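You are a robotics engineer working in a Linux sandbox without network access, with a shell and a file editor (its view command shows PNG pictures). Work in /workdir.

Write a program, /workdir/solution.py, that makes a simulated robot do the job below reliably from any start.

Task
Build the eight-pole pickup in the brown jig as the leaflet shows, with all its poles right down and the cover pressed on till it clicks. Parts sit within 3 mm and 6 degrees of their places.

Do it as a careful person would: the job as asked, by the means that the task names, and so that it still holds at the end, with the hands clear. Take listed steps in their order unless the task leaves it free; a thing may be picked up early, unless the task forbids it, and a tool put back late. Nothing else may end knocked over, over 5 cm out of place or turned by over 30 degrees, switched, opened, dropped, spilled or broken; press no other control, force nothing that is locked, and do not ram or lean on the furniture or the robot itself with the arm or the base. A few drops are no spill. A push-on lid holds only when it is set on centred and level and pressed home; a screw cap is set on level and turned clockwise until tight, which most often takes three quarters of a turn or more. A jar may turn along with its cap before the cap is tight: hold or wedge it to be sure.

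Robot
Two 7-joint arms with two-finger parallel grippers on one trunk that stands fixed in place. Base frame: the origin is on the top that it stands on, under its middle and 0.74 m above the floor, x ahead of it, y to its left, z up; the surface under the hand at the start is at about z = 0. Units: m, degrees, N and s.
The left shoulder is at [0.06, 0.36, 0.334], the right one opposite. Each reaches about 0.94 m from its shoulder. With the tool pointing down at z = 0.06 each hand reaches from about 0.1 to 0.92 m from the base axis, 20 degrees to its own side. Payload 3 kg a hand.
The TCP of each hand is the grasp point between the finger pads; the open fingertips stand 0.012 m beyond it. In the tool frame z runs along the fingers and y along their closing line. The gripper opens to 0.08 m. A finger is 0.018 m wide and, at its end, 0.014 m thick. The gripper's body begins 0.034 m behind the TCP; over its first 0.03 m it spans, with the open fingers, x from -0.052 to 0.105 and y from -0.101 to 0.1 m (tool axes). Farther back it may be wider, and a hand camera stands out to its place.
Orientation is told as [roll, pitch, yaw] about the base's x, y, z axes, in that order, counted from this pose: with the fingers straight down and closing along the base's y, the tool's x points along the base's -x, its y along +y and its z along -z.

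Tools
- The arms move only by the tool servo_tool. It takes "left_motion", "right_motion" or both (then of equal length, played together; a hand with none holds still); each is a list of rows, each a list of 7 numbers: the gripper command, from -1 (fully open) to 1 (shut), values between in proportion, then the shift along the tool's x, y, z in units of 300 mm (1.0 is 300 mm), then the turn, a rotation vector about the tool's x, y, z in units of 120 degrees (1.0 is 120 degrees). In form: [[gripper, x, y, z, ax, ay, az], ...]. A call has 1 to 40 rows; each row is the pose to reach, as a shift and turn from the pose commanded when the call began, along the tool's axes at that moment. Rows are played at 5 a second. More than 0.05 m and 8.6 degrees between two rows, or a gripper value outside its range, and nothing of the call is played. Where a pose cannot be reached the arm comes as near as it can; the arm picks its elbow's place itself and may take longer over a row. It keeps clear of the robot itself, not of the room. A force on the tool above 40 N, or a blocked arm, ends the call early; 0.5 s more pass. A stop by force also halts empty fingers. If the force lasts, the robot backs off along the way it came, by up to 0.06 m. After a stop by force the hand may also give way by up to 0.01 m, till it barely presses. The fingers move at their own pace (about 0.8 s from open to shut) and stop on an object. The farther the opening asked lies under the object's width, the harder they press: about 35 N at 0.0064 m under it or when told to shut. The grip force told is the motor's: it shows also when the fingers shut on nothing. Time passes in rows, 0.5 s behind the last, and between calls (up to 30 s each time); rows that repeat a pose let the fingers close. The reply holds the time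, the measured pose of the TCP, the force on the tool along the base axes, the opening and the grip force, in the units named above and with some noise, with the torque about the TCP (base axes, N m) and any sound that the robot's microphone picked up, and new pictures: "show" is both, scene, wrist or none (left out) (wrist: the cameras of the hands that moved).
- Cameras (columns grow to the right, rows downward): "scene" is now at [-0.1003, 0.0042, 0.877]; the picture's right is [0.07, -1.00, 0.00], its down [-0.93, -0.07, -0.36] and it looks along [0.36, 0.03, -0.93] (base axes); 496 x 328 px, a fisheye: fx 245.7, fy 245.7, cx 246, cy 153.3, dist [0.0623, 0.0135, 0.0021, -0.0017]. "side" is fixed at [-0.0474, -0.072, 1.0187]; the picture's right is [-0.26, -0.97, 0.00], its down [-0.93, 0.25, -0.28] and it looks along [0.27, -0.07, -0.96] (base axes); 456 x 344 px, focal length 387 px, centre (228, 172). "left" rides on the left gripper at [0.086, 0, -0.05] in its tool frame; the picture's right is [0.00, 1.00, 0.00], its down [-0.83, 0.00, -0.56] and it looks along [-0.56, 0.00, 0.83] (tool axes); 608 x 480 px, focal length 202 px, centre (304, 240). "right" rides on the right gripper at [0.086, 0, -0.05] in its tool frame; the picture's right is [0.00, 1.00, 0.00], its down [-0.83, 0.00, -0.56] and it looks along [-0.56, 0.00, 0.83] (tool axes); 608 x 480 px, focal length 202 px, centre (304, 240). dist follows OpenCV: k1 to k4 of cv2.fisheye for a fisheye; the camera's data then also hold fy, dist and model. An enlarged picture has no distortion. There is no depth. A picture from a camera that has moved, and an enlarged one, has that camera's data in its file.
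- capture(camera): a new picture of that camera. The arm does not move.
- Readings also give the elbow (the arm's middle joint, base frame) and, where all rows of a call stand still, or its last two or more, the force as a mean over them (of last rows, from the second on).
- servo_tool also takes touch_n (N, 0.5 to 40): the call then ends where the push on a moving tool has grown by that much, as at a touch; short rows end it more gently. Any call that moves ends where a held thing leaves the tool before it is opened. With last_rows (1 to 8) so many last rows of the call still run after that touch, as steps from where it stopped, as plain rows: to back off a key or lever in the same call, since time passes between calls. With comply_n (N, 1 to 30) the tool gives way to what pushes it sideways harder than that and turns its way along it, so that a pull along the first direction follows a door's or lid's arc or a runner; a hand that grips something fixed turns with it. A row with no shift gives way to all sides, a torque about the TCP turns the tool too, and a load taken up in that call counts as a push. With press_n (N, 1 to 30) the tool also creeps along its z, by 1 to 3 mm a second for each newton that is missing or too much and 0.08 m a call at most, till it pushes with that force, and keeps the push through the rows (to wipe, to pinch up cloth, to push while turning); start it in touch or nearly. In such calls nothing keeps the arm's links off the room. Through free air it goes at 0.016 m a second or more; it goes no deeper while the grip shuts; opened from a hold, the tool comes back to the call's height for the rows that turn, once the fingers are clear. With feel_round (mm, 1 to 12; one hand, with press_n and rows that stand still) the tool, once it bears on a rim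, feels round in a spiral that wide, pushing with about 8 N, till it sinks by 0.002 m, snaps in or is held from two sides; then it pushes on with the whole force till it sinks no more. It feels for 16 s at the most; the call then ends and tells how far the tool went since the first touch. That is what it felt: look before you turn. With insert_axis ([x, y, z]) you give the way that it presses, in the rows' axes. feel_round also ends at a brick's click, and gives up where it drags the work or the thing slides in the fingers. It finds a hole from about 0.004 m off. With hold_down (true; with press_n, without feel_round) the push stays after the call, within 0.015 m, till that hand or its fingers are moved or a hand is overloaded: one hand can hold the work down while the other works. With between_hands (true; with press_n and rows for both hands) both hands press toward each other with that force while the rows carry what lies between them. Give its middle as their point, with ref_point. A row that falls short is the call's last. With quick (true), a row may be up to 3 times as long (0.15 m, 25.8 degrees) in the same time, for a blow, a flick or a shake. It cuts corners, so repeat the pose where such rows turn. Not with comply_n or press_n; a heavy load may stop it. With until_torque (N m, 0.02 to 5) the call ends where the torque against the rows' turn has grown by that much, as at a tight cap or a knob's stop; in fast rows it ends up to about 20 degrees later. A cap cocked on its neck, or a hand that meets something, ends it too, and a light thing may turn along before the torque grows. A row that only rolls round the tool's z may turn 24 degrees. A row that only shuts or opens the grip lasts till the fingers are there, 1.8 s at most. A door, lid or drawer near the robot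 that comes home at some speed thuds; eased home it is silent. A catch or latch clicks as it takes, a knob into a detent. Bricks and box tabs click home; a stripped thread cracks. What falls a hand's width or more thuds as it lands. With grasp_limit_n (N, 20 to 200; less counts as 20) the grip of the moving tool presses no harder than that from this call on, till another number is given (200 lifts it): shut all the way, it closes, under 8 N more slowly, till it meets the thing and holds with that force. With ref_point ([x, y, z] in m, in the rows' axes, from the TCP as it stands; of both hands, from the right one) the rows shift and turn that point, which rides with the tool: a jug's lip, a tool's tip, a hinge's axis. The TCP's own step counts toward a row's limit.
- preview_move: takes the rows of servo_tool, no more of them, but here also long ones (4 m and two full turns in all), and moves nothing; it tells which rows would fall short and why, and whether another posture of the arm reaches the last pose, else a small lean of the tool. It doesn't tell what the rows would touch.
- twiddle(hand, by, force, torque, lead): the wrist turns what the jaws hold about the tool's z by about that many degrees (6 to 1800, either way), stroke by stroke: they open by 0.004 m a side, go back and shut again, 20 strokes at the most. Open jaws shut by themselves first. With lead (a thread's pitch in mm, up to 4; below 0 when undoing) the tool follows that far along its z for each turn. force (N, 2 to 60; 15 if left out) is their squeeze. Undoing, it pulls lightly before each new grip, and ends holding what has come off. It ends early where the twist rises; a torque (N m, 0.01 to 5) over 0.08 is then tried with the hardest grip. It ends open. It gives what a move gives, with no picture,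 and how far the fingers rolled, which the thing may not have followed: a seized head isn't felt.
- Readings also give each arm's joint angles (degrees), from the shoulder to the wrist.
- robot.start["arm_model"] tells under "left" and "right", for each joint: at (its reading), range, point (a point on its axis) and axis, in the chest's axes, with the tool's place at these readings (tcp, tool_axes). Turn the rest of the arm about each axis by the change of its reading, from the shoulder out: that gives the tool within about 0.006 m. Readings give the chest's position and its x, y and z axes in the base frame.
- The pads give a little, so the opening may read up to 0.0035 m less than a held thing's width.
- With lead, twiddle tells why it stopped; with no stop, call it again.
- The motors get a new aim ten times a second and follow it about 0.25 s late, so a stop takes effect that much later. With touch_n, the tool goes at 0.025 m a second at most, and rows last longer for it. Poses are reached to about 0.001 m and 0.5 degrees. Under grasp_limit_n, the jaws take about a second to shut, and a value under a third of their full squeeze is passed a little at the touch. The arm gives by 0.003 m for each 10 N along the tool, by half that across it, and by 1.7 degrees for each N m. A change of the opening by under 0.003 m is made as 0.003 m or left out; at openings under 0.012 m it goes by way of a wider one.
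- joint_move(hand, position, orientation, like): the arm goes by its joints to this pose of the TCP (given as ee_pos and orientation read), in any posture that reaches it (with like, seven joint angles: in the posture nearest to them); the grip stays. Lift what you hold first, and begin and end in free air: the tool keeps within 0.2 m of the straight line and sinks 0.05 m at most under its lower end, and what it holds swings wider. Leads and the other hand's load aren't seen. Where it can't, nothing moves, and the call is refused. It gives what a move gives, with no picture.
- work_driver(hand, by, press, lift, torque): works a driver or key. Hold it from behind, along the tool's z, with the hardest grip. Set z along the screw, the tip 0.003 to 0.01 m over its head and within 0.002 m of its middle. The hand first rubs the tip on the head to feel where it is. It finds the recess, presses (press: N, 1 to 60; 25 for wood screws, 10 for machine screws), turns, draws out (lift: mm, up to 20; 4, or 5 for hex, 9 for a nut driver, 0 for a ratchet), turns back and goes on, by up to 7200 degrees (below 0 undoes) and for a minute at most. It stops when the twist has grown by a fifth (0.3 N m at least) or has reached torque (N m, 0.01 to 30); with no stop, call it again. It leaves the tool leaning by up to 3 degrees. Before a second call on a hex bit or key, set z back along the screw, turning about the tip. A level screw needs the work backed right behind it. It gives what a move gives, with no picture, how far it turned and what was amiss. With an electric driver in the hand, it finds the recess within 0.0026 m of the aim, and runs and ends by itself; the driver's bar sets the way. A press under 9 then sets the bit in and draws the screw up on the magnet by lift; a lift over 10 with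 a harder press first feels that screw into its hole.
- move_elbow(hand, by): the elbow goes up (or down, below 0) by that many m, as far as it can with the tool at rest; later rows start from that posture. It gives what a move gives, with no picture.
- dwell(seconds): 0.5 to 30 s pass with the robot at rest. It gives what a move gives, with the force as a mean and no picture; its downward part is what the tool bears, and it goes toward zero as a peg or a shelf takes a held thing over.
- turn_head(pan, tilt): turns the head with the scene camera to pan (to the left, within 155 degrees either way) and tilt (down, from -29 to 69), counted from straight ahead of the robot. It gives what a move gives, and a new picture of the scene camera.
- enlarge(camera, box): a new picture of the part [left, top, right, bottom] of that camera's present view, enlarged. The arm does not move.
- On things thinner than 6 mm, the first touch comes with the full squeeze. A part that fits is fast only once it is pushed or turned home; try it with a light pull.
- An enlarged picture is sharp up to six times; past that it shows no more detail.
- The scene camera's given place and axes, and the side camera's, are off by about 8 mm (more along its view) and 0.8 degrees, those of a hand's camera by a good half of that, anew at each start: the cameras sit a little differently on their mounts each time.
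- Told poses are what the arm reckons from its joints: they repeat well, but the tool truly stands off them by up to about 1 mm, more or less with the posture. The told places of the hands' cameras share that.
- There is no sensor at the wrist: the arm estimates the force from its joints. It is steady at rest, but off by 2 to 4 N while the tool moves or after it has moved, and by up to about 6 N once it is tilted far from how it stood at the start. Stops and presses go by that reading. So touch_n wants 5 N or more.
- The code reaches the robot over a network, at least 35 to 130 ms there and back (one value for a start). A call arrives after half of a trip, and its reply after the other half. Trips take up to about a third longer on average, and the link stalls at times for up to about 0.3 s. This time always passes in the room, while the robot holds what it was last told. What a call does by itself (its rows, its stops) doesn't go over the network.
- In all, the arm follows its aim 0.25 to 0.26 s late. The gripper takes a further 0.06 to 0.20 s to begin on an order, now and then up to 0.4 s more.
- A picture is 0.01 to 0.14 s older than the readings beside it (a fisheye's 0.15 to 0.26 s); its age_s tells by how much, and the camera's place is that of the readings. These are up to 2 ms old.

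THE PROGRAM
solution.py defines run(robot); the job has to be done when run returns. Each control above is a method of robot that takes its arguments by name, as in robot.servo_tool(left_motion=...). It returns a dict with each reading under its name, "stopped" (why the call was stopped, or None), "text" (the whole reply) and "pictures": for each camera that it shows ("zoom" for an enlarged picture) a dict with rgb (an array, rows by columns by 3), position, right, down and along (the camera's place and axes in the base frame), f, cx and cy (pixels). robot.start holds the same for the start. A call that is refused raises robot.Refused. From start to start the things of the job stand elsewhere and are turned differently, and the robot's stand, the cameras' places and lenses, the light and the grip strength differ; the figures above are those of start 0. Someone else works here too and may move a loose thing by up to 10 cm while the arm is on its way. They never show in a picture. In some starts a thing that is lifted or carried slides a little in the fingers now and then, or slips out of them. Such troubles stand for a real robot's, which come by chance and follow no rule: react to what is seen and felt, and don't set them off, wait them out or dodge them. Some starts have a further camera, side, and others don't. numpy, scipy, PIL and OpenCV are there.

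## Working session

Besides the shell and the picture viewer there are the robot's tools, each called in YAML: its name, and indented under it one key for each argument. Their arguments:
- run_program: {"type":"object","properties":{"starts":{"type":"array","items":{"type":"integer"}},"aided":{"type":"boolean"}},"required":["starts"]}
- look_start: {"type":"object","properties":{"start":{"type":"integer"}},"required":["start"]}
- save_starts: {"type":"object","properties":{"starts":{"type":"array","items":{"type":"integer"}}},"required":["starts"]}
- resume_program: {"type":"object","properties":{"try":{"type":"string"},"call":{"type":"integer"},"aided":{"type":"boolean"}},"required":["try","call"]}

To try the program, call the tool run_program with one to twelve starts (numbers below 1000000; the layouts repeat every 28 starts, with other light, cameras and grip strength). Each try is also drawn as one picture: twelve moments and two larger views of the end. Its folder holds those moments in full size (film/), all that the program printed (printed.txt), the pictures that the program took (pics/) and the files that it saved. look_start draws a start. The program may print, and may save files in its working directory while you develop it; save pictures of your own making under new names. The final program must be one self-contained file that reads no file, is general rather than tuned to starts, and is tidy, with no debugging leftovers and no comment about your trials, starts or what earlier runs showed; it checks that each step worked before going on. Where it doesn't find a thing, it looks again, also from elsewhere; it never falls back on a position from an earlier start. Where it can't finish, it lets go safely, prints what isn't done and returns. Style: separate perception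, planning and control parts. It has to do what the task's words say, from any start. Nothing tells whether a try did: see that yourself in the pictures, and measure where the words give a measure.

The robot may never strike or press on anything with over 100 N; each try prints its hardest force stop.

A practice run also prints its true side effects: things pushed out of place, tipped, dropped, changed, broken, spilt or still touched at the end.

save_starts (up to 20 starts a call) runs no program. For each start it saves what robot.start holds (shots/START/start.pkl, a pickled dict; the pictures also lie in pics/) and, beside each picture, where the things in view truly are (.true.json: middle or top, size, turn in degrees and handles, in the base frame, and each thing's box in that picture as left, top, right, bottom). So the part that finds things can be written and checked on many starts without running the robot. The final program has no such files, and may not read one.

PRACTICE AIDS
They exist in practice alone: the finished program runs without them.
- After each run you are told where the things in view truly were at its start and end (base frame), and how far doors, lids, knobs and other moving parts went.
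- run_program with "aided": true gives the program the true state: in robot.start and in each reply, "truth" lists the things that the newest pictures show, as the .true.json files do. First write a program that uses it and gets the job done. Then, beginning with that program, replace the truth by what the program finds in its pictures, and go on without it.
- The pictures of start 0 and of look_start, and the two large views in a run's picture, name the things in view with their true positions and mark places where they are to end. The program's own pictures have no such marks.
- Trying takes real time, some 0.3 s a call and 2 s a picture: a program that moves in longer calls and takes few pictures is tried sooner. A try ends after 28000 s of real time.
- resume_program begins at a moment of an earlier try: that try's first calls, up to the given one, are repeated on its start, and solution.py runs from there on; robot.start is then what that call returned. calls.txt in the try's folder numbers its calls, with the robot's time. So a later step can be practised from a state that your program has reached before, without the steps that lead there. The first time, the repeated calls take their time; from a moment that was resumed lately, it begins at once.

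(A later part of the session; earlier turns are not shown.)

```bash
cd /workdir && wc -l src/*.py && cat mk.sh && cat dev.py && cat src/80_task.py
```

```text
   235 src/10_geometry.py
   200 src/20_parts.py
   167 src/30_vision.py
   526 src/40_survey.py
    84 src/45_inspection.py
    85 src/50_kinematics.py
   540 src/60_planning.py
   179 src/70_control.py
    98 src/75_pilot.py
   319 src/80_task.py
  2433 total
#!/bin/bash
# lib.py = all sections; solution.py = lib + optional extra file
cd /workdir; cat src/[0-9]*.py > lib.py
if [ -n "$1" ]; then cat lib.py "$@" > solution.py; fi


# ---- development logging
import pickle, time, traceback, sys
np.set_printoptions(suppress=True,precision=2,linewidth=220)
LOG=[]; TXT=[]; CALLS=[0]
def say(*a): TXT.append(f'[{CALLS[0]}] '+' '.join(map(str,a)))
def desc(T): return f"({T[0,3]:.2f},{T[1,3]:.2f},{T[2,3]:.2f}) yaw {yaw_of(T):.2f} tilt {motion_of(inverse(flattened(T))@T)[3:5]}"
def wrap(obj,name,after):
    f=getattr(obj,name)
    def g(*a,**k):
        r=f(*a,**k); after(r,*a,**k); return r
    setattr(obj,name,g)
def _follow(r,a,path,stride=40,opening=None,rest=1,**o):
    e=a.pose[:3,3]-path[-1][:3,3]; o.pop('insert_axis',0)
    ex={k:v for k,v in a.reply.items() if k not in ('stopped','text','clock','pictures','chest position','chest axes','head pan, tilt','truth') and not k.startswith(('left_','right_')) and 'joints allow' not in k and 'stopped' not in k}
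    say(f"   {a.hand[0]} follow t={a.reply['clock']:.0f} {station_of(a.pose).round(1)} err {e} F {a.force.round(1)} w {a.opening:.1f} {o or ''} {'' if r else 'NO'} {(a.reply['stopped'] or '')[:110]} {ex or ''}")
wrap(Arm,'follow',_follow)
wrap(Arm,'raise_elbow',lambda r,a: say('   elbow',a.joints.round()))
wrap(Arm,'jump',lambda r,a,like,g=None: say(f"   {a.hand[0]} jump t={a.reply['clock']:.0f} {station_of(a.pose).round()} {r} q {a.joints.round()} dq {np.abs(a.joints-like).max():.0f} w {a.opening:.1f} {(a.reply['stopped'] or '')[:110]}"))
wrap(Arm,'shortfall',lambda r,a,p: r and say('   SHORT',len(p),station_of(p[-1]).round(),r[:200]))
wrap(Arm,'calibrate',lambda r,a: say('cal',a.hand,r,motion_of(a.mount@inverse(CAMERA_MOUNT))))
wrap(Pilot,'travel',lambda r,p,a,g,post,*x,**k: say('   arrived q',a.joints.round(),'planned',post.round(),'clear',p.reach[a.hand].clearance(a.joints)[0].round()))
wrap(Planner,'next_move',lambda m,p,s: say('MOVE',s.name,m and (m.hand,m.thing.shape.name,'drag' if m.drags else 'seat' if m.seat else 'relay',round(float(m.cost),1),str(station_of(m.start.tool).round()),m.start.opening,str(station_of(m.end.tool).round()))))
def _survey(r,b,close,wide):
    say('SURVEY',r,r and desc(b.jig.pose),[(t.shape.name,*t.place.round().tolist(),round(t.support,2)) for t in b.loose+b.fixtures+b.leaflets])
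    LOG.append(dict(tag='survey',call=CALLS[0],close=[pack(v) for v in close],wide=[pack(v) for v in wide],jig=r and b.jig.pose,built=[(t.shape.name,t.pose) for t in b.built],loose=[(t.shape.name,t.pose) for t in b.loose]))
wrap(Bench,'read_survey',_survey)
def pack(v): return dict(png=cv2.imencode('.jpg',v.rgb,[1,97])[1],f=v.focal,c=v.centre,pose=v.pose,opening=v.opening,screens=[s.corners for s in v.screens])
_locate=locate
def locate(shape,guess,views,span,leeway=None,screens=()):
    f=_locate(shape,guess,views,span,leeway,screens); who=sys._getframe(1).f_code.co_name
    if who in ('sighting','fit','seated_fit'):
        say(f'  {who} {shape.name} sup {f.support:.2f} n {f.count} moved {motion_of(inverse(guess)@f.pose)} f {views[0].focal:.0f}')
        LOG.append(dict(tag=who,call=CALLS[0],shape=shape.name,obj=None if shape in (JIG,BASEPLATE,MAGNET,COIL,POLE,COVER,RACK,*BOXES) else (shape.points,shape.tangents),guess=guess,views=[pack(v) for v in views],span=span,leeway=leeway,screens=[s.corners for s in screens],fit=f.pose,support=f.support))
    return f
wrap(Job,'sits',lambda r,j,a,s,t: say('SITS',t.shape.name,r,'rel',motion_of(inverse(s.pose)@t.pose)[:3]))
wrap(Job,'enter',lambda r,j,a,s,tool,lift: say('ENTER',s.name,r,'lift',lift,'off',a.pose[:3,3]-tool[:3,3]))
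_print=print
def print(*a): say('!!',*a); _print(f'[{CALLS[0]}]',*a)
_run=run
MOST_SETBACKS=8
def run(robot):
    t0=time.time()
    for n in ('servo_tool','joint_move','capture','enlarge','preview_move','dwell','move_elbow'):
        wrap(robot,n,lambda r,*a,**k: (CALLS.__setitem__(0,CALLS[0]+1), r.get('heard') and say('HEARD',r['heard'])))
    try: _run(robot)
    except Exception: print(traceback.format_exc()[-900:])
    finally:
        _print('real',round(time.time()-t0),'calls',CALLS[0]); open('trace.txt','w').write('\n'.join(TXT)+'\n'); pickle.dump(LOG,open('log.pkl','wb'))


# =============================================================================
# The task
# =============================================================================

LOOKOUTS = {"right": ((380, -560, HIGH_UP, 0, 26), (300, -380, HIGH_UP, 0, 18)),
            "left": ((370, -220, HIGH_UP, 0, 26), (250, -40, HIGH_UP, 0, 12))}
LOOKOUT_SHIFTS = ((0, 0, 0, 0, 0), (-40, 55, 0, 0, 0), (-30, -30, 0, 0, 0))
SURVEYED = [(x, y, 0) for x in (35, 495) for y in (-700, 60)]
MOST_SETBACKS, MOST_MOVES = 30, 200


class Job:
    """Puts the parts in one by one, in the leaflet's order."""

    def __init__(self, robot):
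        self.robot, self.bench = robot, Bench()
        self.arms = {hand: Arm(robot, hand) for hand in HANDS}
        self.planner = Planner(self.bench, self.arms)
        self.pilot = Pilot(self.arms, self.planner.reach, self.bench)
        self.grip, self.surveys, self.misfit = None, 0, False

    def build(self):
        """Works till all is done or nothing more helps."""
        must_look, setbacks, moves = True, 0, 0
        while self.bench.left_to_do() and setbacks < MOST_SETBACKS and moves < MOST_MOVES:
            shape, moves = self.bench.left_to_do()[0], moves + 1
            try:
                if must_look or not any(thing.shape is shape for thing in self.bench.loose):
                    self.survey()
                must_look = False
                self.advance(shape)
            except (Setback, self.robot.Refused) as setback:
                print(f"Setback: {setback}.")
                must_look, setbacks = must_look or type(setback) is not Setback, setbacks + 1

    def survey(self):
        """Looks over the whole bench with both hands, each time from other places."""
        shift, self.surveys = LOOKOUT_SHIFTS[self.surveys % len(LOOKOUT_SHIFTS)], self.surveys + 1
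        close, wide = [], []
        for hand, stations in LOOKOUTS.items():
            arm = self.pilot.engage(hand)
            self.pilot.rise(arm)
            for station in stations:
                if self.pilot.hop(arm, tool_pose(*np.add(station, shift))) and (arm.calibrated or arm.calibrate()):
                    wide.append(arm.overview())
                    close.append(arm.mosaic(SURVEYED))
        if not close or not self.bench.read_survey(close, wide):
            raise Lost("the jig does not show")

    def advance(self, shape):
        """Makes one move towards getting a part of this kind into its seat."""
        for seat, thing in itertools.product(self.bench.open_seats(shape), self.bench.loose):
            if seat.holds(thing) and not self.misfit:
                self.bench.loose.remove(thing)
                return self.confirm(seat, nearest_likeness(shape, seat.pose, thing.pose))
        move = self.planner.next_move(shape)
        if move is None:
            self.planner.forget_refusals()
            self.bench.doubted, self.misfit = [], False
            raise Lost(f"no {shape.name} is found where it can be taken")
        arm = self.pilot.engage(move.hand)
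        self.planner.hand = move.hand
        if all(self.pilot.can_reach(arm, stance.tool, stance.posture) for stance in (move.start, move.end)):
            self.approach(arm, move)
            return self.drag(arm, move) if move.drags else self.transfer(arm, move)
        return None

    def transfer(self, arm, move):
        """Takes a part and sets it into its seat, or down elsewhere."""
        try:
            self.take(arm, move)
            self.carry(arm, move)
            if not move.seat:
                return self.set_down(arm, move)
            pose = self.insert(arm, move)
        except (Setback, self.robot.Refused):
            self.empty_hand(arm, move)
            raise
        return self.confirm(move.seat, pose, arm)

    # ------------------------------------------------------------------------- looking closely

    def look_at(self, arm, thing, shift=4.0, turn=3.0, focus=None, view=None, hidden_by=()):
        """Finds a thing again near its last place; False if it is in view and not there."""
        view = view or arm.look_at(bounds_of(thing, shift + 3))
        screens = [*self.bench.screens(thing), *hidden_by]
        looks = Thing(self.bench.looks_of(thing), thing.pose)
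        if share_seen(looks, view, screens) < 0.15:
            return True
        fit = sighting(looks, view, screens, shift, turn, focus)
        if fit.support > 0.3:
            self.bench.move(thing, fit.pose)
        return fit.support > 0.3

    def look_at_seat(self, arm, seat, part):
        """Finds the jig and then what the part goes onto; gives the close view of both."""
        mouth = seat.pose[:3, 3] + HANDLING[seat.shape].mouth * UP
        if not self.look_at(arm, self.bench.jig, focus=mouth, hidden_by=[part.hull]):
            raise Lost("the jig is not where it was")
        view = arm.look_at(np.vstack([bounds_of(part), bounds_of(Thing(seat.shape, seat.pose), 10.0)]))
        mouth = seat.pose[:3, 3] + HANDLING[seat.shape].mouth * UP
        if seat.mate is not self.bench.jig:
            self.look_at(arm, seat.mate, 2.0, 1.5, mouth, view, [part.hull])
        return view

    # ------------------------------------------------------------------------- taking and setting down

    def approach(self, arm, move):
        """Hovers over the part and fits the grasp to what shows from there."""
        thing, start = move.thing, move.start
        self.planner.tried.append(start.tool)
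        arm.asked_opening = start.opening
        self.pilot.travel(arm, start.tool, start.posture)
        thing.pose = planned = start.tool @ inverse(move.hold)
        for other in [thing, *self.bench.near_hand(start.tool, start.opening, thing)]:
            if not self.look_at(arm, other, 7.0 if other.has_fallen else 4.0):
                self.bench.doubted.append(other)
                raise Lost(f"the {other.shape.name} is not where it was")
        start.tool = nearest_likeness(thing.shape, thing.pose, planned) @ move.hold
        if (gap_between(planned @ move.hold, start.tool)[1] > 12
                or Room(self.bench, [thing]).spare(start.tool, start.opening, rise=25.0) < -0.6):
            raise Setback(f"the {thing.shape.name} has to be taken in another way")

    def take(self, arm, move):
        thing, tool = move.thing, move.start.tool
        arm.align(hovering(tool, thing.hull.high[2] + 4), 0.7)
        blocked = arm.lower(tool, 8.0) > 1.5
        if not blocked:
            arm.set_opening(0.0, rest=5)
        if blocked or not min(thing.shape.size[1], width := width_in(thing.shape, move.hold)) - 3.5 < arm.opening < width + 1.5:
            self.bench.doubted.append(thing)
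            raise Lost(f"the fingers do not get hold of the {thing.shape.name}")
        self.bench.loose.remove(thing)
        centred = arm.pose @ inverse(move.hold)
        thing.pose = raised(centred, (tool @ inverse(move.hold))[2, 3] - centred[2, 3])
        self.grip, self.misfit = Grip(thing, arm.pose, arm.opening), False
        for each in self.arms.values():
            each.heard_click = False
        if move.seat:
            self.grip.measure(arm.pose, arm.look_at(bounds_of(thing)), self.bench.screens(thing))

    def check_grip(self, arm):
        if arm.opening < self.grip.width - 3:
            raise Lost(f"the {self.grip.thing.shape.name} has slipped")

    def carry(self, arm, move):
        self.pilot.lift(arm, self.grip.load)
        self.check_grip(arm)
        self.pilot.travel(arm, move.end.tool, move.end.posture, self.grip.load)
        self.check_grip(arm)
        self.grip.thing.pose = arm.pose @ self.grip.pose

    def set_down(self, arm, move):
        """Lowers the part till it touches the bench, lets go and checks how it has come to rest."""
        thing = self.grip.thing
        arm.lower(raised(move.end.tool, 4.0))
        self.check_grip(arm)
        arm.lower(raised(move.end.tool, -5.0), stride=1.5)
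        self.let_go(arm, max(move.end.opening, arm.opening + 5))
        thing.pose = move.goal
        self.bench.loose.append(thing)
        if not self.look_at(arm, thing, 9.0, 6.0):
            raise Lost(f"the {thing.shape.name} has not stayed where it was set down")

    def let_go(self, arm, opening):
        released = [Thing(self.grip.thing.shape, arm.pose @ self.grip.pose)] if self.grip else []
        self.grip = None
        arm.set_opening(opening, rest=4)
        self.pilot.lift(arm, over=released)

    def empty_hand(self, arm, move):
        """After a setback: a part that is still held is set down on the open bench."""
        places = self.planner.places_for(move, self.grip) if self.grip else iter(())
        for _ in range(4):
            if self.grip and arm.set_opening(0.0, rest=4) and arm.opening > 4 and (place := next(places, None)):
                self.grip.width = arm.opening
                try:
                    self.carry(arm, place)
                    self.set_down(arm, place)
                except Setback:
                    if not self.grip:
                        raise
        self.release(arm, move.start.opening)

    def release(self, arm, opening):
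        """Lets go of whatever is still held as low as it can, and backs off upwards."""
        if self.grip and arm.opening > 4:
            arm.lower(raised(arm.aim, -lowest_point(arm.aim, self.grip.load)))
            opening = max(opening, arm.opening + 5)
        self.let_go(arm, opening)
        arm.follow([raised(arm.aim, 25)])

    def drag(self, arm, move):
        """Draws a part along the bench under the fingertips."""
        thing, goal = move.thing, move.goal
        arm.lower(raised(move.start.tool, -3.0))
        arm.press(8.0, [raised(move.end.tool, arm.aim[2, 3] - move.end.tool[2, 3])])
        self.pilot.lift(arm)
        distance, angle = gap_between(thing.pose, goal)
        start = thing.pose
        for share in (0.8, 0.25):
            thing.pose = blend(start, goal, share)
            if self.look_at(arm, thing, 5 + 0.3 * distance, 5 + 0.3 * angle):
                return
        raise Lost(f"the {thing.shape.name} has not followed the fingers")

    # ------------------------------------------------------------------------- building

    def insert(self, arm, move):
        """Sets the held part into its seat and lets go; gives the pose that it should have."""
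        seat, grip, handling = move.seat, self.grip, HANDLING[move.seat.shape]
        thing, turn = grip.thing, motion(rz=yaw_of(inverse(seat.pose) @ move.goal))
        for _ in range(3):
            view = self.look_at_seat(arm, seat, thing)
            if not grip.follow_slide(arm.pose, view, self.bench.screens(thing)):
                raise Setback(f"the {thing.shape.name} does not show in the fingers")
            tool = seat.pose @ turn @ inverse(grip.pose)
            lift, opening = lowest_release(Room(self.bench), thing.shape, tool)
            if lift is None:
                raise Setback(f"the {thing.shape.name} is held so that it cannot be set in")
            arm.align(raised(tool, handling.mouth + 2.5), 0.3, thing.shape.size[0] / 2)
            entered = self.enter(arm, thing.shape, tool, lift)
            self.check_grip(arm)
            if entered:
                break
            self.pilot.lift(arm, grip.load)
            self.check_grip(arm)
            thing.pose = arm.pose @ grip.pose
        else:
            raise Setback(f"the {thing.shape.name} does not go in")
        if thing.shape is COVER:
            self.press_home(arm)
        self.let_go(arm, opening)
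        return seat.pose @ turn

    def confirm(self, seat, pose, arm=None):
        """Counts a part as built once it is seen right down, or the cover once it has clicked; else works it in."""
        thing, turn = Thing(seat.shape, pose, mate=seat.mate), inverse(seat.pose) @ pose
        self.misfit = True
        arm = arm or self.hover_over(seat)[0]
        for attempt in range(4):
            thing.pose = seat.pose @ turn
            if self.has_clicked() if thing.shape is COVER else self.sits(arm, seat, thing):
                self.misfit = False
                return self.bench.built.append(thing)
            if attempt < 3:
                arm = self.settle(seat, 2.0 + attempt)
        raise Lost(f"the {thing.shape.name} does not sit right")

    def hover_over(self, seat):
        """Goes to where the fingertips can be put on the part in this seat; gives the arm and that stance."""
        presses = self.planner.presses(Thing(seat.shape, seat.pose), Room(self.bench))
        if not presses:
            raise Lost(f"the {seat.shape.name} cannot be reached in its seat")
        _, self.planner.hand, _, stance = presses[0]
        arm = self.pilot.engage(self.planner.hand)
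        arm.asked_opening = seat.shape.size[1] + 15
        self.pilot.travel(arm, stance.tool, stance.posture, over=[Thing(seat.shape, raised(seat.pose, 10))])
        return arm, stance

    def settle(self, seat, radius):
        """Presses on a part that lies high and works it round in a small circle."""
        arm, stance = self.hover_over(seat)
        arm.set_opening(stance.opening, rest=4)
        arm.lower(raised(stance.tool, -2.0))
        circle = [shifted(arm.aim, (*point, 0)) for point in radius * ring(1.0, pieces=12)]
        arm.press(6.0, [*circle, circle[0], arm.aim])
        if seat.shape is COVER:
            self.press_home(arm)
        self.pilot.lift(arm, over=[Thing(seat.shape, raised(seat.pose, 4))])
        arm.set_opening(seat.shape.size[1] + 15, rest=4)
        return arm

    def enter(self, arm, shape, tool, lift):
        """Lowers the part into its seat, feeling round for it if it comes down on the rim."""
        low_enough = lift + min(2.8 if shape is COVER else 1.5, (HANDLING[shape].mouth - lift) / 2 + 0.4)
        arm.lower(raised(tool, lift if shape is POLE else lift - 4))
        if arm.pose[2, 3] - tool[2, 3] > low_enough:
            arm.press(10.0, feel_round=3)
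        return arm.pose[2, 3] - tool[2, 3] <= low_enough

    def press_home(self, arm):
        """Presses harder and harder until the click is heard."""
        for force in (20.0, 26.0, 30.0):
            arm.press(force)
            if self.has_clicked():
                return

    def has_clicked(self):
        return any(arm.heard_click for arm in self.arms.values())

    def sits(self, arm, seat, thing):
        turn = inverse(seat.pose) @ thing.pose
        view = self.look_at_seat(arm, seat, thing)
        thing.pose = seat.pose @ turn
        pose = seated_pose(thing, view, self.bench.screens(thing))
        if pose is not None:
            thing.pose = pose
        return pose is not None

    def finish(self):
        """Takes the hands clear and tells what is left undone."""
        left = self.bench.left_to_do()
        print("Not put in: " + ", ".join(shape.name for shape in left) if left else "The pickup is built.")
        if self.grip:
            self.release(self.arms[self.planner.hand], 0.0)
        for arm in self.arms.values():
            with contextlib.suppress(Setback, self.robot.Refused):
                self.pilot.rise(arm)


def run(robot):
    job = Job(robot)
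    try:
        job.build()
    finally:
        job.finish()
```

```bash
cd /workdir && cat src/10_geometry.py src/20_parts.py
```

```text
"""Builds the eight-pole pickup in its jig.

Lengths are in mm and angles in degrees; a pose is a 4 x 4 matrix. The file has
five parts: geometry, perception, planning, control and the task itself.
"""
import contextlib
import functools
import itertools
from dataclasses import dataclass

import cv2
import numpy as np
from scipy import ndimage
from scipy.spatial import ConvexHull
from scipy.spatial.transform import Rotation

# =============================================================================
# Geometry
# =============================================================================

HANDS = ("left", "right")
UP = np.array([0.0, 0.0, 1.0])
POINTING_DOWN = np.diag([-1.0, 1.0, -1.0])
CORNERS = ((1, 1), (-1, 1), (-1, -1), (1, -1))


def frame(rotation, position):
    pose = np.eye(4)
    pose[:3, :3], pose[:3, 3] = rotation, position
    return pose


def motion(x=0.0, y=0.0, z=0.0, rx=0.0, ry=0.0, rz=0.0):
    """The pose that a shift and a rotation vector lead to."""
    return frame(cv2.Rodrigues(np.radians([rx, ry, rz], dtype=float))[0], (x, y, z))


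def motion_of(pose):
    """The six numbers that motion() turns into this pose."""
    return np.r_[pose[:3, 3], Rotation.from_matrix(pose[:3, :3]).as_rotvec(degrees=True)]


def inverse(pose):
    return frame(pose[:3, :3].T, -pose[:3, :3].T @ pose[:3, 3])


def transform(pose, points):
    return np.asarray(points, float) @ pose[:3, :3].T + pose[:3, 3]


def shifted(pose, shift):
    """The pose moved along the base axes."""
    return frame(pose[:3, :3], pose[:3, 3] + shift)


def yaw_of(pose):
    return np.degrees(np.arctan2(pose[1, 0], pose[0, 0]))


def tilt_of(pose):
    return np.degrees(np.arccos(np.clip(abs(pose[2, 2]), 0, 1)))


def flattened(pose, z=None):
    """The level pose with the same place and yaw."""
    return motion(pose[0, 3], pose[1, 3], pose[2, 3] if z is None else z, rz=yaw_of(pose))


def raised(pose, height):
    return shifted(pose, height * UP)


def tool_pose(x, y, z, yaw=0.0, pitch=0.0, roll=0.0):
    """A tool that points down; a pitch above zero leans the hand away from its camera's side."""
    return motion(x, y, z, rz=yaw) @ motion(ry=pitch) @ motion(rx=roll) @ frame(POINTING_DOWN, (0, 0, 0))


def station_of(tool):
    """The six numbers that tool_pose() turns into this pose."""
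    x, y, z = (tool[:3, :3] @ POINTING_DOWN).T
    return np.r_[tool[:3, 3], np.degrees(np.arctan2((x[1], -x[2], y[2]), (x[0], np.hypot(*x[:2]), z[2])))]


def wrapped(angle):
    return (angle + 180) % 360 - 180


def gap_between(a, b):
    """Distance and angle from one pose to another."""
    step = motion_of(inverse(a) @ b)
    return np.linalg.norm(step[:3]), np.linalg.norm(step[3:])


def blend(a, b, share):
    return a @ motion(*(share * motion_of(inverse(a) @ b)))


def unit(vectors):
    vectors = np.asarray(vectors, float)
    return vectors / np.maximum(np.linalg.norm(vectors, axis=-1, keepdims=True), 1e-9)


def rectangle(half_x, half_y, x=0.0, y=0.0, radius=0.0, pieces=5):
    """Corner points of a rectangle, anticlockwise, with rounded corners if asked."""
    turns = np.linspace(0, np.pi / 2, pieces + 1) if radius else np.zeros(1)
    return np.vstack([np.c_[x + sx * (half_x - radius) + radius * np.cos(turns + k * np.pi / 2),
                            y + sy * (half_y - radius) + radius * np.sin(turns + k * np.pi / 2)]
                      for k, (sx, sy) in enumerate(CORNERS)])


def ring(radius, x=0.0, y=0.0, pieces=16):
    turns = np.arange(pieces) * 2 * np.pi / pieces
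    return np.c_[x + radius * np.cos(turns), y + radius * np.sin(turns)]


def distance_to_segment(points, start, end):
    share = ((points - start) @ (end - start) / np.sum((end - start) ** 2)).clip(0, 1)
    return np.linalg.norm(points - start - share[..., None] * (end - start), axis=-1)


class Solid:
    """A convex body, kept as its corners and the planes that bound it."""

    def __init__(self, corners, normals=None):
        self.corners = np.asarray(corners, float)
        if normals is None:
            normals = np.unique(ConvexHull(self.corners).equations[:, :3].round(5), axis=0)
        self.normals, self.offsets = normals, (self.corners @ normals.T).max(axis=0)
        self.low, self.high = self.corners.min(axis=0), self.corners.max(axis=0)

    @classmethod
    def prism(cls, outline, foot, top):
        return cls([(*corner, z) for corner in outline for z in (foot, top)])

    @classmethod
    def box(cls, xs, ys, zs):
        return cls(list(itertools.product(xs, ys, zs)), np.vstack([np.eye(3), -np.eye(3)]))

    def placed(self, pose):
        return Solid(transform(pose, self.corners), self.normals @ pose[:3, :3].T)

    def swept(self, shift):
        """The room that the body takes up on a straight move."""
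        sides = np.cross(self.normals, shift)
        sides = unit(sides[np.linalg.norm(sides, axis=1) > 1e-3])
        return Solid(np.vstack([self.corners, self.corners + shift]), np.vstack([self.normals, sides, -sides]))

    def distance(self, points):
        """A lower bound of the distance to each point; below zero inside."""
        return (points @ self.normals.T - self.offsets).max(axis=-1)

    def separation(self, other):
        """A lower bound of the distance to another body; below zero if they may overlap."""
        return max(((other.corners @ self.normals.T).min(axis=0) - self.offsets).max(),
                   ((self.corners @ other.normals.T).min(axis=0) - other.offsets).max())

    def may_hide(self, points, eye):
        """False if one of its planes has the eye and all the points well outside."""
        return (np.minimum((points @ self.normals.T).min(axis=0), self.normals @ eye) - self.offsets).max() < 1

    def hides(self, points, eye, margin):
        """Whether the body, grown by the margin, lies between each point and the eye."""
        height = points @ self.normals.T - self.offsets - margin
        slope = (eye - points) @ self.normals.T
        slope[np.abs(slope) < 1e-9] = 1e-9
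        crossing = -height / slope
        enter = np.where(slope < 0, crossing, 0.0).max(axis=1).clip(0.0)
        leave = np.where(slope > 0, crossing, 1.0).min(axis=1).clip(None, 1.0)
        return enter < leave


class Shape:
    """What a thing looks like: its edges, its upright rods and the solids that hide them."""

    def __init__(self, name, size, spacing=2.0):
        self.name, self.size, self.spacing = name, np.array(size, float), spacing
        self.hull = Solid.prism(rectangle(size[0] / 2, size[1] / 2), 0, size[2])
        self.points, self.tangents = np.zeros((0, 3)), np.zeros((0, 3))
        self.solids, self.rods = [], []

    def as_in(self, view):
        """The shape as it was when this view was taken."""
        return self

    def add_line(self, start, end):
        start, end = np.array(start, float), np.array(end, float)
        count = max(1, round(np.linalg.norm(end - start) / self.spacing))
        shares = (np.arange(count)[:, None] + 0.5) / count
        self.points = np.vstack([self.points, start + shares * (end - start)])
        self.tangents = np.vstack([self.tangents, np.tile(unit(end - start), (count, 1))])

    def add_loop(self, outline, z):
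        for start, end in zip(outline, np.roll(outline, -1, axis=0)):
            self.add_line((*start, z), (*end, z))

    def add_circle(self, radius, x, y, z, count=16):
        spokes = ring(1.0, pieces=count)
        self.points = np.vstack([self.points, np.c_[(x, y) + radius * spokes, np.full(count, z)]])
        self.tangents = np.vstack([self.tangents, np.c_[-spokes[:, 1], spokes[:, 0], np.zeros(count)]])

    def add_block(self, outline, foot, top, edges=("top",)):
        self.solids.append(Solid.prism(outline, foot, top))
        if "top" in edges:
            self.add_loop(outline, top)
        if "foot" in edges:
            self.add_loop(outline, foot)
        if "sides" in edges:
            for corner in outline:
                self.add_line((*corner, foot), (*corner, top))

    def add_rod(self, radius, x, y, foot, top):
        self.rods.append((radius, x, y, foot, top))
        self.solids.append(Solid.prism(ring(radius, x, y, 12), foot, top))

    def edges_seen_from(self, eye):
        """Edge points and tangents, with the flanks that the rods show to this eye."""
        points, tangents = [self.points], [self.tangents]
        for radius, x, y, foot, top in self.rods:
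            heights = np.linspace(foot, top, round((top - foot) / self.spacing) + 2)[1:-1]
            toward = eye[:2] - (x, y)
            bearing = np.arctan2(toward[1], toward[0])
            spread = np.arccos(min(1.0, radius / max(np.linalg.norm(toward), 1e-6)))
            for turn in (bearing - spread, bearing + spread):
                flank = (x + radius * np.cos(turn), y + radius * np.sin(turn))
                points.append(np.c_[np.tile(flank, (len(heights), 1)), heights])
                tangents.append(np.tile(UP, (len(heights), 1)))
        return np.vstack(points), np.vstack(tangents)

    def resting(self, rx=0.0, ry=0.0):
        """The pose in which it touches the bench when tilted so, with its middle over the origin."""
        pose = motion(ry=ry) @ motion(rx=rx) @ motion(z=-self.size[2] / 2)
        return raised(pose, -self.hull.placed(pose).low[2])

    def solids_at(self, pose):
        return [solid.placed(pose) for solid in self.solids]


# ----------------------------------------------------------------------------- the things of the job
# Each shape has its origin in the middle of its foot, x along its length and z up.

JIG_TOP = 14.0
HOLE_PLACES = (-28.5, -9.5, 9.5, 28.5)
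ROW_PLACES = (-11.8, 11.8)


def jig_shape():
    shape = Shape("jig", (138, 79, 18))
    shape.add_block(rectangle(68.8, 39.5), 0, JIG_TOP, edges=())
    shape.add_loop(rectangle(68.8, 39.5), JIG_TOP - 0.3)
    for side in (-1, 1):
        shape.add_block(rectangle(2.83, 30.07, side * 48.85), JIG_TOP, 16.85, edges=("top", "foot"))
    for sx, sy in CORNERS:
        shape.add_block(rectangle(14.92, 2.76, sx * 31.1, sy * 27.31), JIG_TOP, 16.85, edges=("top", "foot"))
        shape.add_block(ring(3.2, sx * 61.1, sy * 30.0, 8), JIG_TOP, 18.0, edges=())
        shape.add_circle(5.17, sx * 61.1, sy * 30.0, 15.15)
    return shape


def baseplate_shape():
    shape = Shape("baseplate", (89.6, 46.6, 18))
    shape.add_block(rectangle(44.75, 23.35), 0, 2.2, edges=("top", "foot"))
    for side in (-1, 1):
        shape.add_block(rectangle(44.8, 2.52, 0, side * 20.75), 2.2, 8.0, edges=("top", "sides"))
        shape.add_block(rectangle(1.35, 5.8, side * 35.3), 2.2, 6.9)
    for sx, sy in CORNERS:
        shape.add_rod(1.5, sx * 40.25, sy * 11.8, 2.2, 15.0)
        shape.add_block(rectangle(1.93, 1.08, sx * 19.0, sy * 7.8), 2.2, 6.05)
    return shape


def magnet_shape():
    shape = Shape("magnet", (65.6, 11.8, 6), spacing=1.5)
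    shape.add_block(rectangle(32.75, 5.87), 0, 5.95, edges=("top", "foot", "sides"))
    return shape


def coil_shape():
    shape = Shape("coil", (89, 22.5, 12))
    flange = rectangle(44.5, 11.25, radius=9.0)
    shape.add_block(flange, 0, 1.05, edges=("top", "foot"))
    shape.add_block(flange, 10.95, 12.0, edges=("top", "foot"))
    shape.add_block(rectangle(37, 10.3, radius=9.0, pieces=3), 1.05, 10.95, edges=())
    for x in HOLE_PLACES:
        shape.add_circle(5.17, x, 0, 12.0)
    for side in (-1, 1):
        shape.add_circle(2.12, side * 40.27, 0, 12.0, count=10)
    shape.hull = Solid.prism(rectangle(44.5, 11.25, radius=9.0, pieces=2), 0, 12)
    return shape


@functools.lru_cache(maxsize=None)
def coil_face(filled):
    """The top of a built coil, with the heads of the poles in these holes."""
    shape = Shape("coil", COIL.size, spacing=3.0)
    shape.add_loop(rectangle(44.5, 11.25, radius=9.0), 12.0)
    for x in HOLE_PLACES:
        if x in filled:
            shape.add_circle(3.98, x, 0, 18.2, count=14)
        else:
            shape.add_circle(5.17, x, 0, 12.0, count=40)
    for side in (-1, 1):
        shape.add_circle(2.12, side * 40.27, 0, 12.0, count=20)
    return shape


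def pole_head():
    """What shows of a pole in its seat."""
    shape = Shape("pole", (9.5, 9.5, 24), spacing=0.8)
    shape.add_rod(4.75, 0, 0, 19.0, 22.8)
    shape.add_circle(3.98, 0, 0, 24.0, count=36)
    return shape


def pole_shape():
    shape = Shape("pole", (9.5, 9.5, 24), spacing=2.4)
    shape.add_rod(4.75, 0, 0, 1.2, 22.8)
    shape.add_circle(3.98, 0, 0, 24.0, count=40)
    shape.add_circle(4.75, 0, 0, 1.2, count=36)
    shape.hull = Solid.prism(ring(4.75, pieces=12), 0, 24)
    return shape


def fallen_pole_shape():
    """What shows of a pole that lies or leans."""
    shape = Shape("pole", (9.5, 9.5, 24), spacing=1.0)
    shape.add_rod(4.75, 0, 0, 1.2, 22.8)
    shape.hull = POLE.hull
    shape.solids = [Solid([(*point, z) for radius, z in ((3.98, 0), (4.75, 1.2), (4.75, 22.8), (3.98, 24))
                           for point in ring(radius)])]
    for z in (0.0, 24.0):
        shape.add_circle(3.98, 0, 0, z, count=30)
    return shape


def pole_end():
    shape = Shape("pole", (9.5, 9.5, 24))
    shape.add_circle(3.98, 0, 0, 24.0, count=40)
    return shape


def cover_shape():
    shape = Shape("cover", (94.6, 51.4, 16))
    shape.add_block(rectangle(47.3, 25.65, radius=3.2, pieces=2), 0, 15.5, edges=("foot",))
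    shape.add_loop(rectangle(46.75, 25.2, radius=2.6, pieces=2), 16.0)
    for x, y in itertools.product(HOLE_PLACES, ROW_PLACES):
        shape.add_circle(5.7, x, y, 16.0)
    return shape


def rack_shape():
    shape = Shape("rack", (130, 61.6, 10))
    shape.add_block(rectangle(64.9, 30.8), 0, 10.0, edges=("top", "foot"))
    for x, y in itertools.product((-48, -16, 16, 48), (-16, 16)):
        shape.add_circle(5.4, x, y, 10.0)
    return shape


def box_shape(length, width, height):
    shape = Shape("box", (length, width, height))
    shape.add_block(rectangle(length / 2, width / 2), 0, height, edges=("top", "foot", "sides"))
    return shape


def leaflet_shape():
    """A card that stands like a tent, with its printed face towards -x."""
    shape = Shape("leaflet", (193, 420, 265), spacing=12.0)
    shape.hull = Solid([(x, y, z) for y in (-210, 210) for x, z in ((-96.5, 0), (0, 265), (96.5, 0))])
    shape.solids.append(shape.hull)
    shape.add_line((-96.5, -210, 0), (-96.5, 210, 0))
    for y in (-210, 210):
        shape.add_line((-96.5, y, 0), (0, y, 265))
    return shape


JIG, BASEPLATE, MAGNET = jig_shape(), baseplate_shape(), magnet_shape()
COIL, POLE, COVER = coil_shape(), pole_shape(), cover_shape()
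POLE_HEAD, POLE_END, FALLEN_POLE = pole_head(), pole_end(), fallen_pole_shape()
RACK, LEAFLET = rack_shape(), leaflet_shape()
BOXES = (box_shape(90, 52, 36), box_shape(100, 50, 34))

PARTS = ((BASEPLATE, 1), (MAGNET, 1), (COIL, 2), (POLE, 8), (COVER, 1))
LYING_POLE = POLE.resting(ry=90)


# ----------------------------------------------------------------------------- the hand, in the tool frame

WIDE_OPEN = 80.0
FINGERTIP = 12.0
CAMERA_MOUNT = frame(np.array([[0, 1, 0], unit([-0.8265, 0, -0.563]), unit([-0.563, 0, 0.8265])]).T, (86, 0, -50))

# Edges of one finger that face the camera; y counts from the face of its pad.
FINGER_EDGES = (((8.84, 9.40, 9.61), (9.10, 9.33, -5.62)), ((8.69, 14.30, 9.47), (8.87, 14.35, -5.80)),
                ((8.13, 0.19, 10.17), (8.17, 9.20, 10.33)), ((10.51, 7.95, -5.97), (-8.69, 7.97, -5.95)),
                ((-8.84, 0.44, -5.28), (-8.71, 8.18, -5.56)), ((9.30, 15.85, -6.64), (10.36, 25.65, -23.13)),
                ((-8.79, 7.87, -5.79), (-9.92, 15.38, -18.81)), ((10.47, 25.14, -23.26), (10.44, 25.21, -35.26)))

FINGER_SOLIDS = (
    Solid.box((-9, 9), (0, 14.4), (-6, FINGERTIP - 0.5)),
    Solid([(sx * x, y, z) for sx in (-1, 1) for x, y, z in
           ((9.5, 8, -6), (9.5, 15.9, -6), (10.5, 25.7, -23), (10.5, 25.7, -35), (10.5, 12, -35))]))

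BODY_SOLIDS = (
    Solid([(sx * x, sy * y, z) for sx, sy in CORNERS for x, y, z in ((20, 102, -34), (31, 104, -90), (31, 104, -112))]),
    Solid([(x, sy * 20, z) for sy in (-1, 1) for x, z in ((70, -42), (106, -46), (112, -85), (20, -112), (20, -80))]),
    Solid.box((-55, -15), (-20, 20), (-82, -42)),
    Solid.prism(ring(46, pieces=8), -262, -112),
    Solid.prism(ring(88, pieces=8), -157, -118))

ARM_COLUMNS = [Solid.prism(ring(88, 60, y), 0, 340) for y in (-360, 360)]


@functools.lru_cache(maxsize=64)
def finger_solids(opening):
    return [solid.placed(motion(y=side * opening / 2, rz=90 - 90 * side))
            for side in (-1, 1) for solid in FINGER_SOLIDS]


def hand_solids(opening):
    return [*finger_solids(opening), *BODY_SOLIDS]


class Fingers:
    """The edges of both fingers, at the opening that each view was taken with."""

    @staticmethod
    @functools.lru_cache(maxsize=8)
    def at(opening):
        shape = Shape("fingers", (18, opening + 50, 45), spacing=0.8)
        for side, edge in itertools.product((-1, 1), np.array(FINGER_EDGES)):
            start, end = (edge + (0, opening / 2, 0)) * (1, side, 1)
            shape.add_line(start + 0.08 * (end - start), end + 0.08 * (start - end))
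        return shape

    def as_in(self, view):
        return self.at(view.opening)
```

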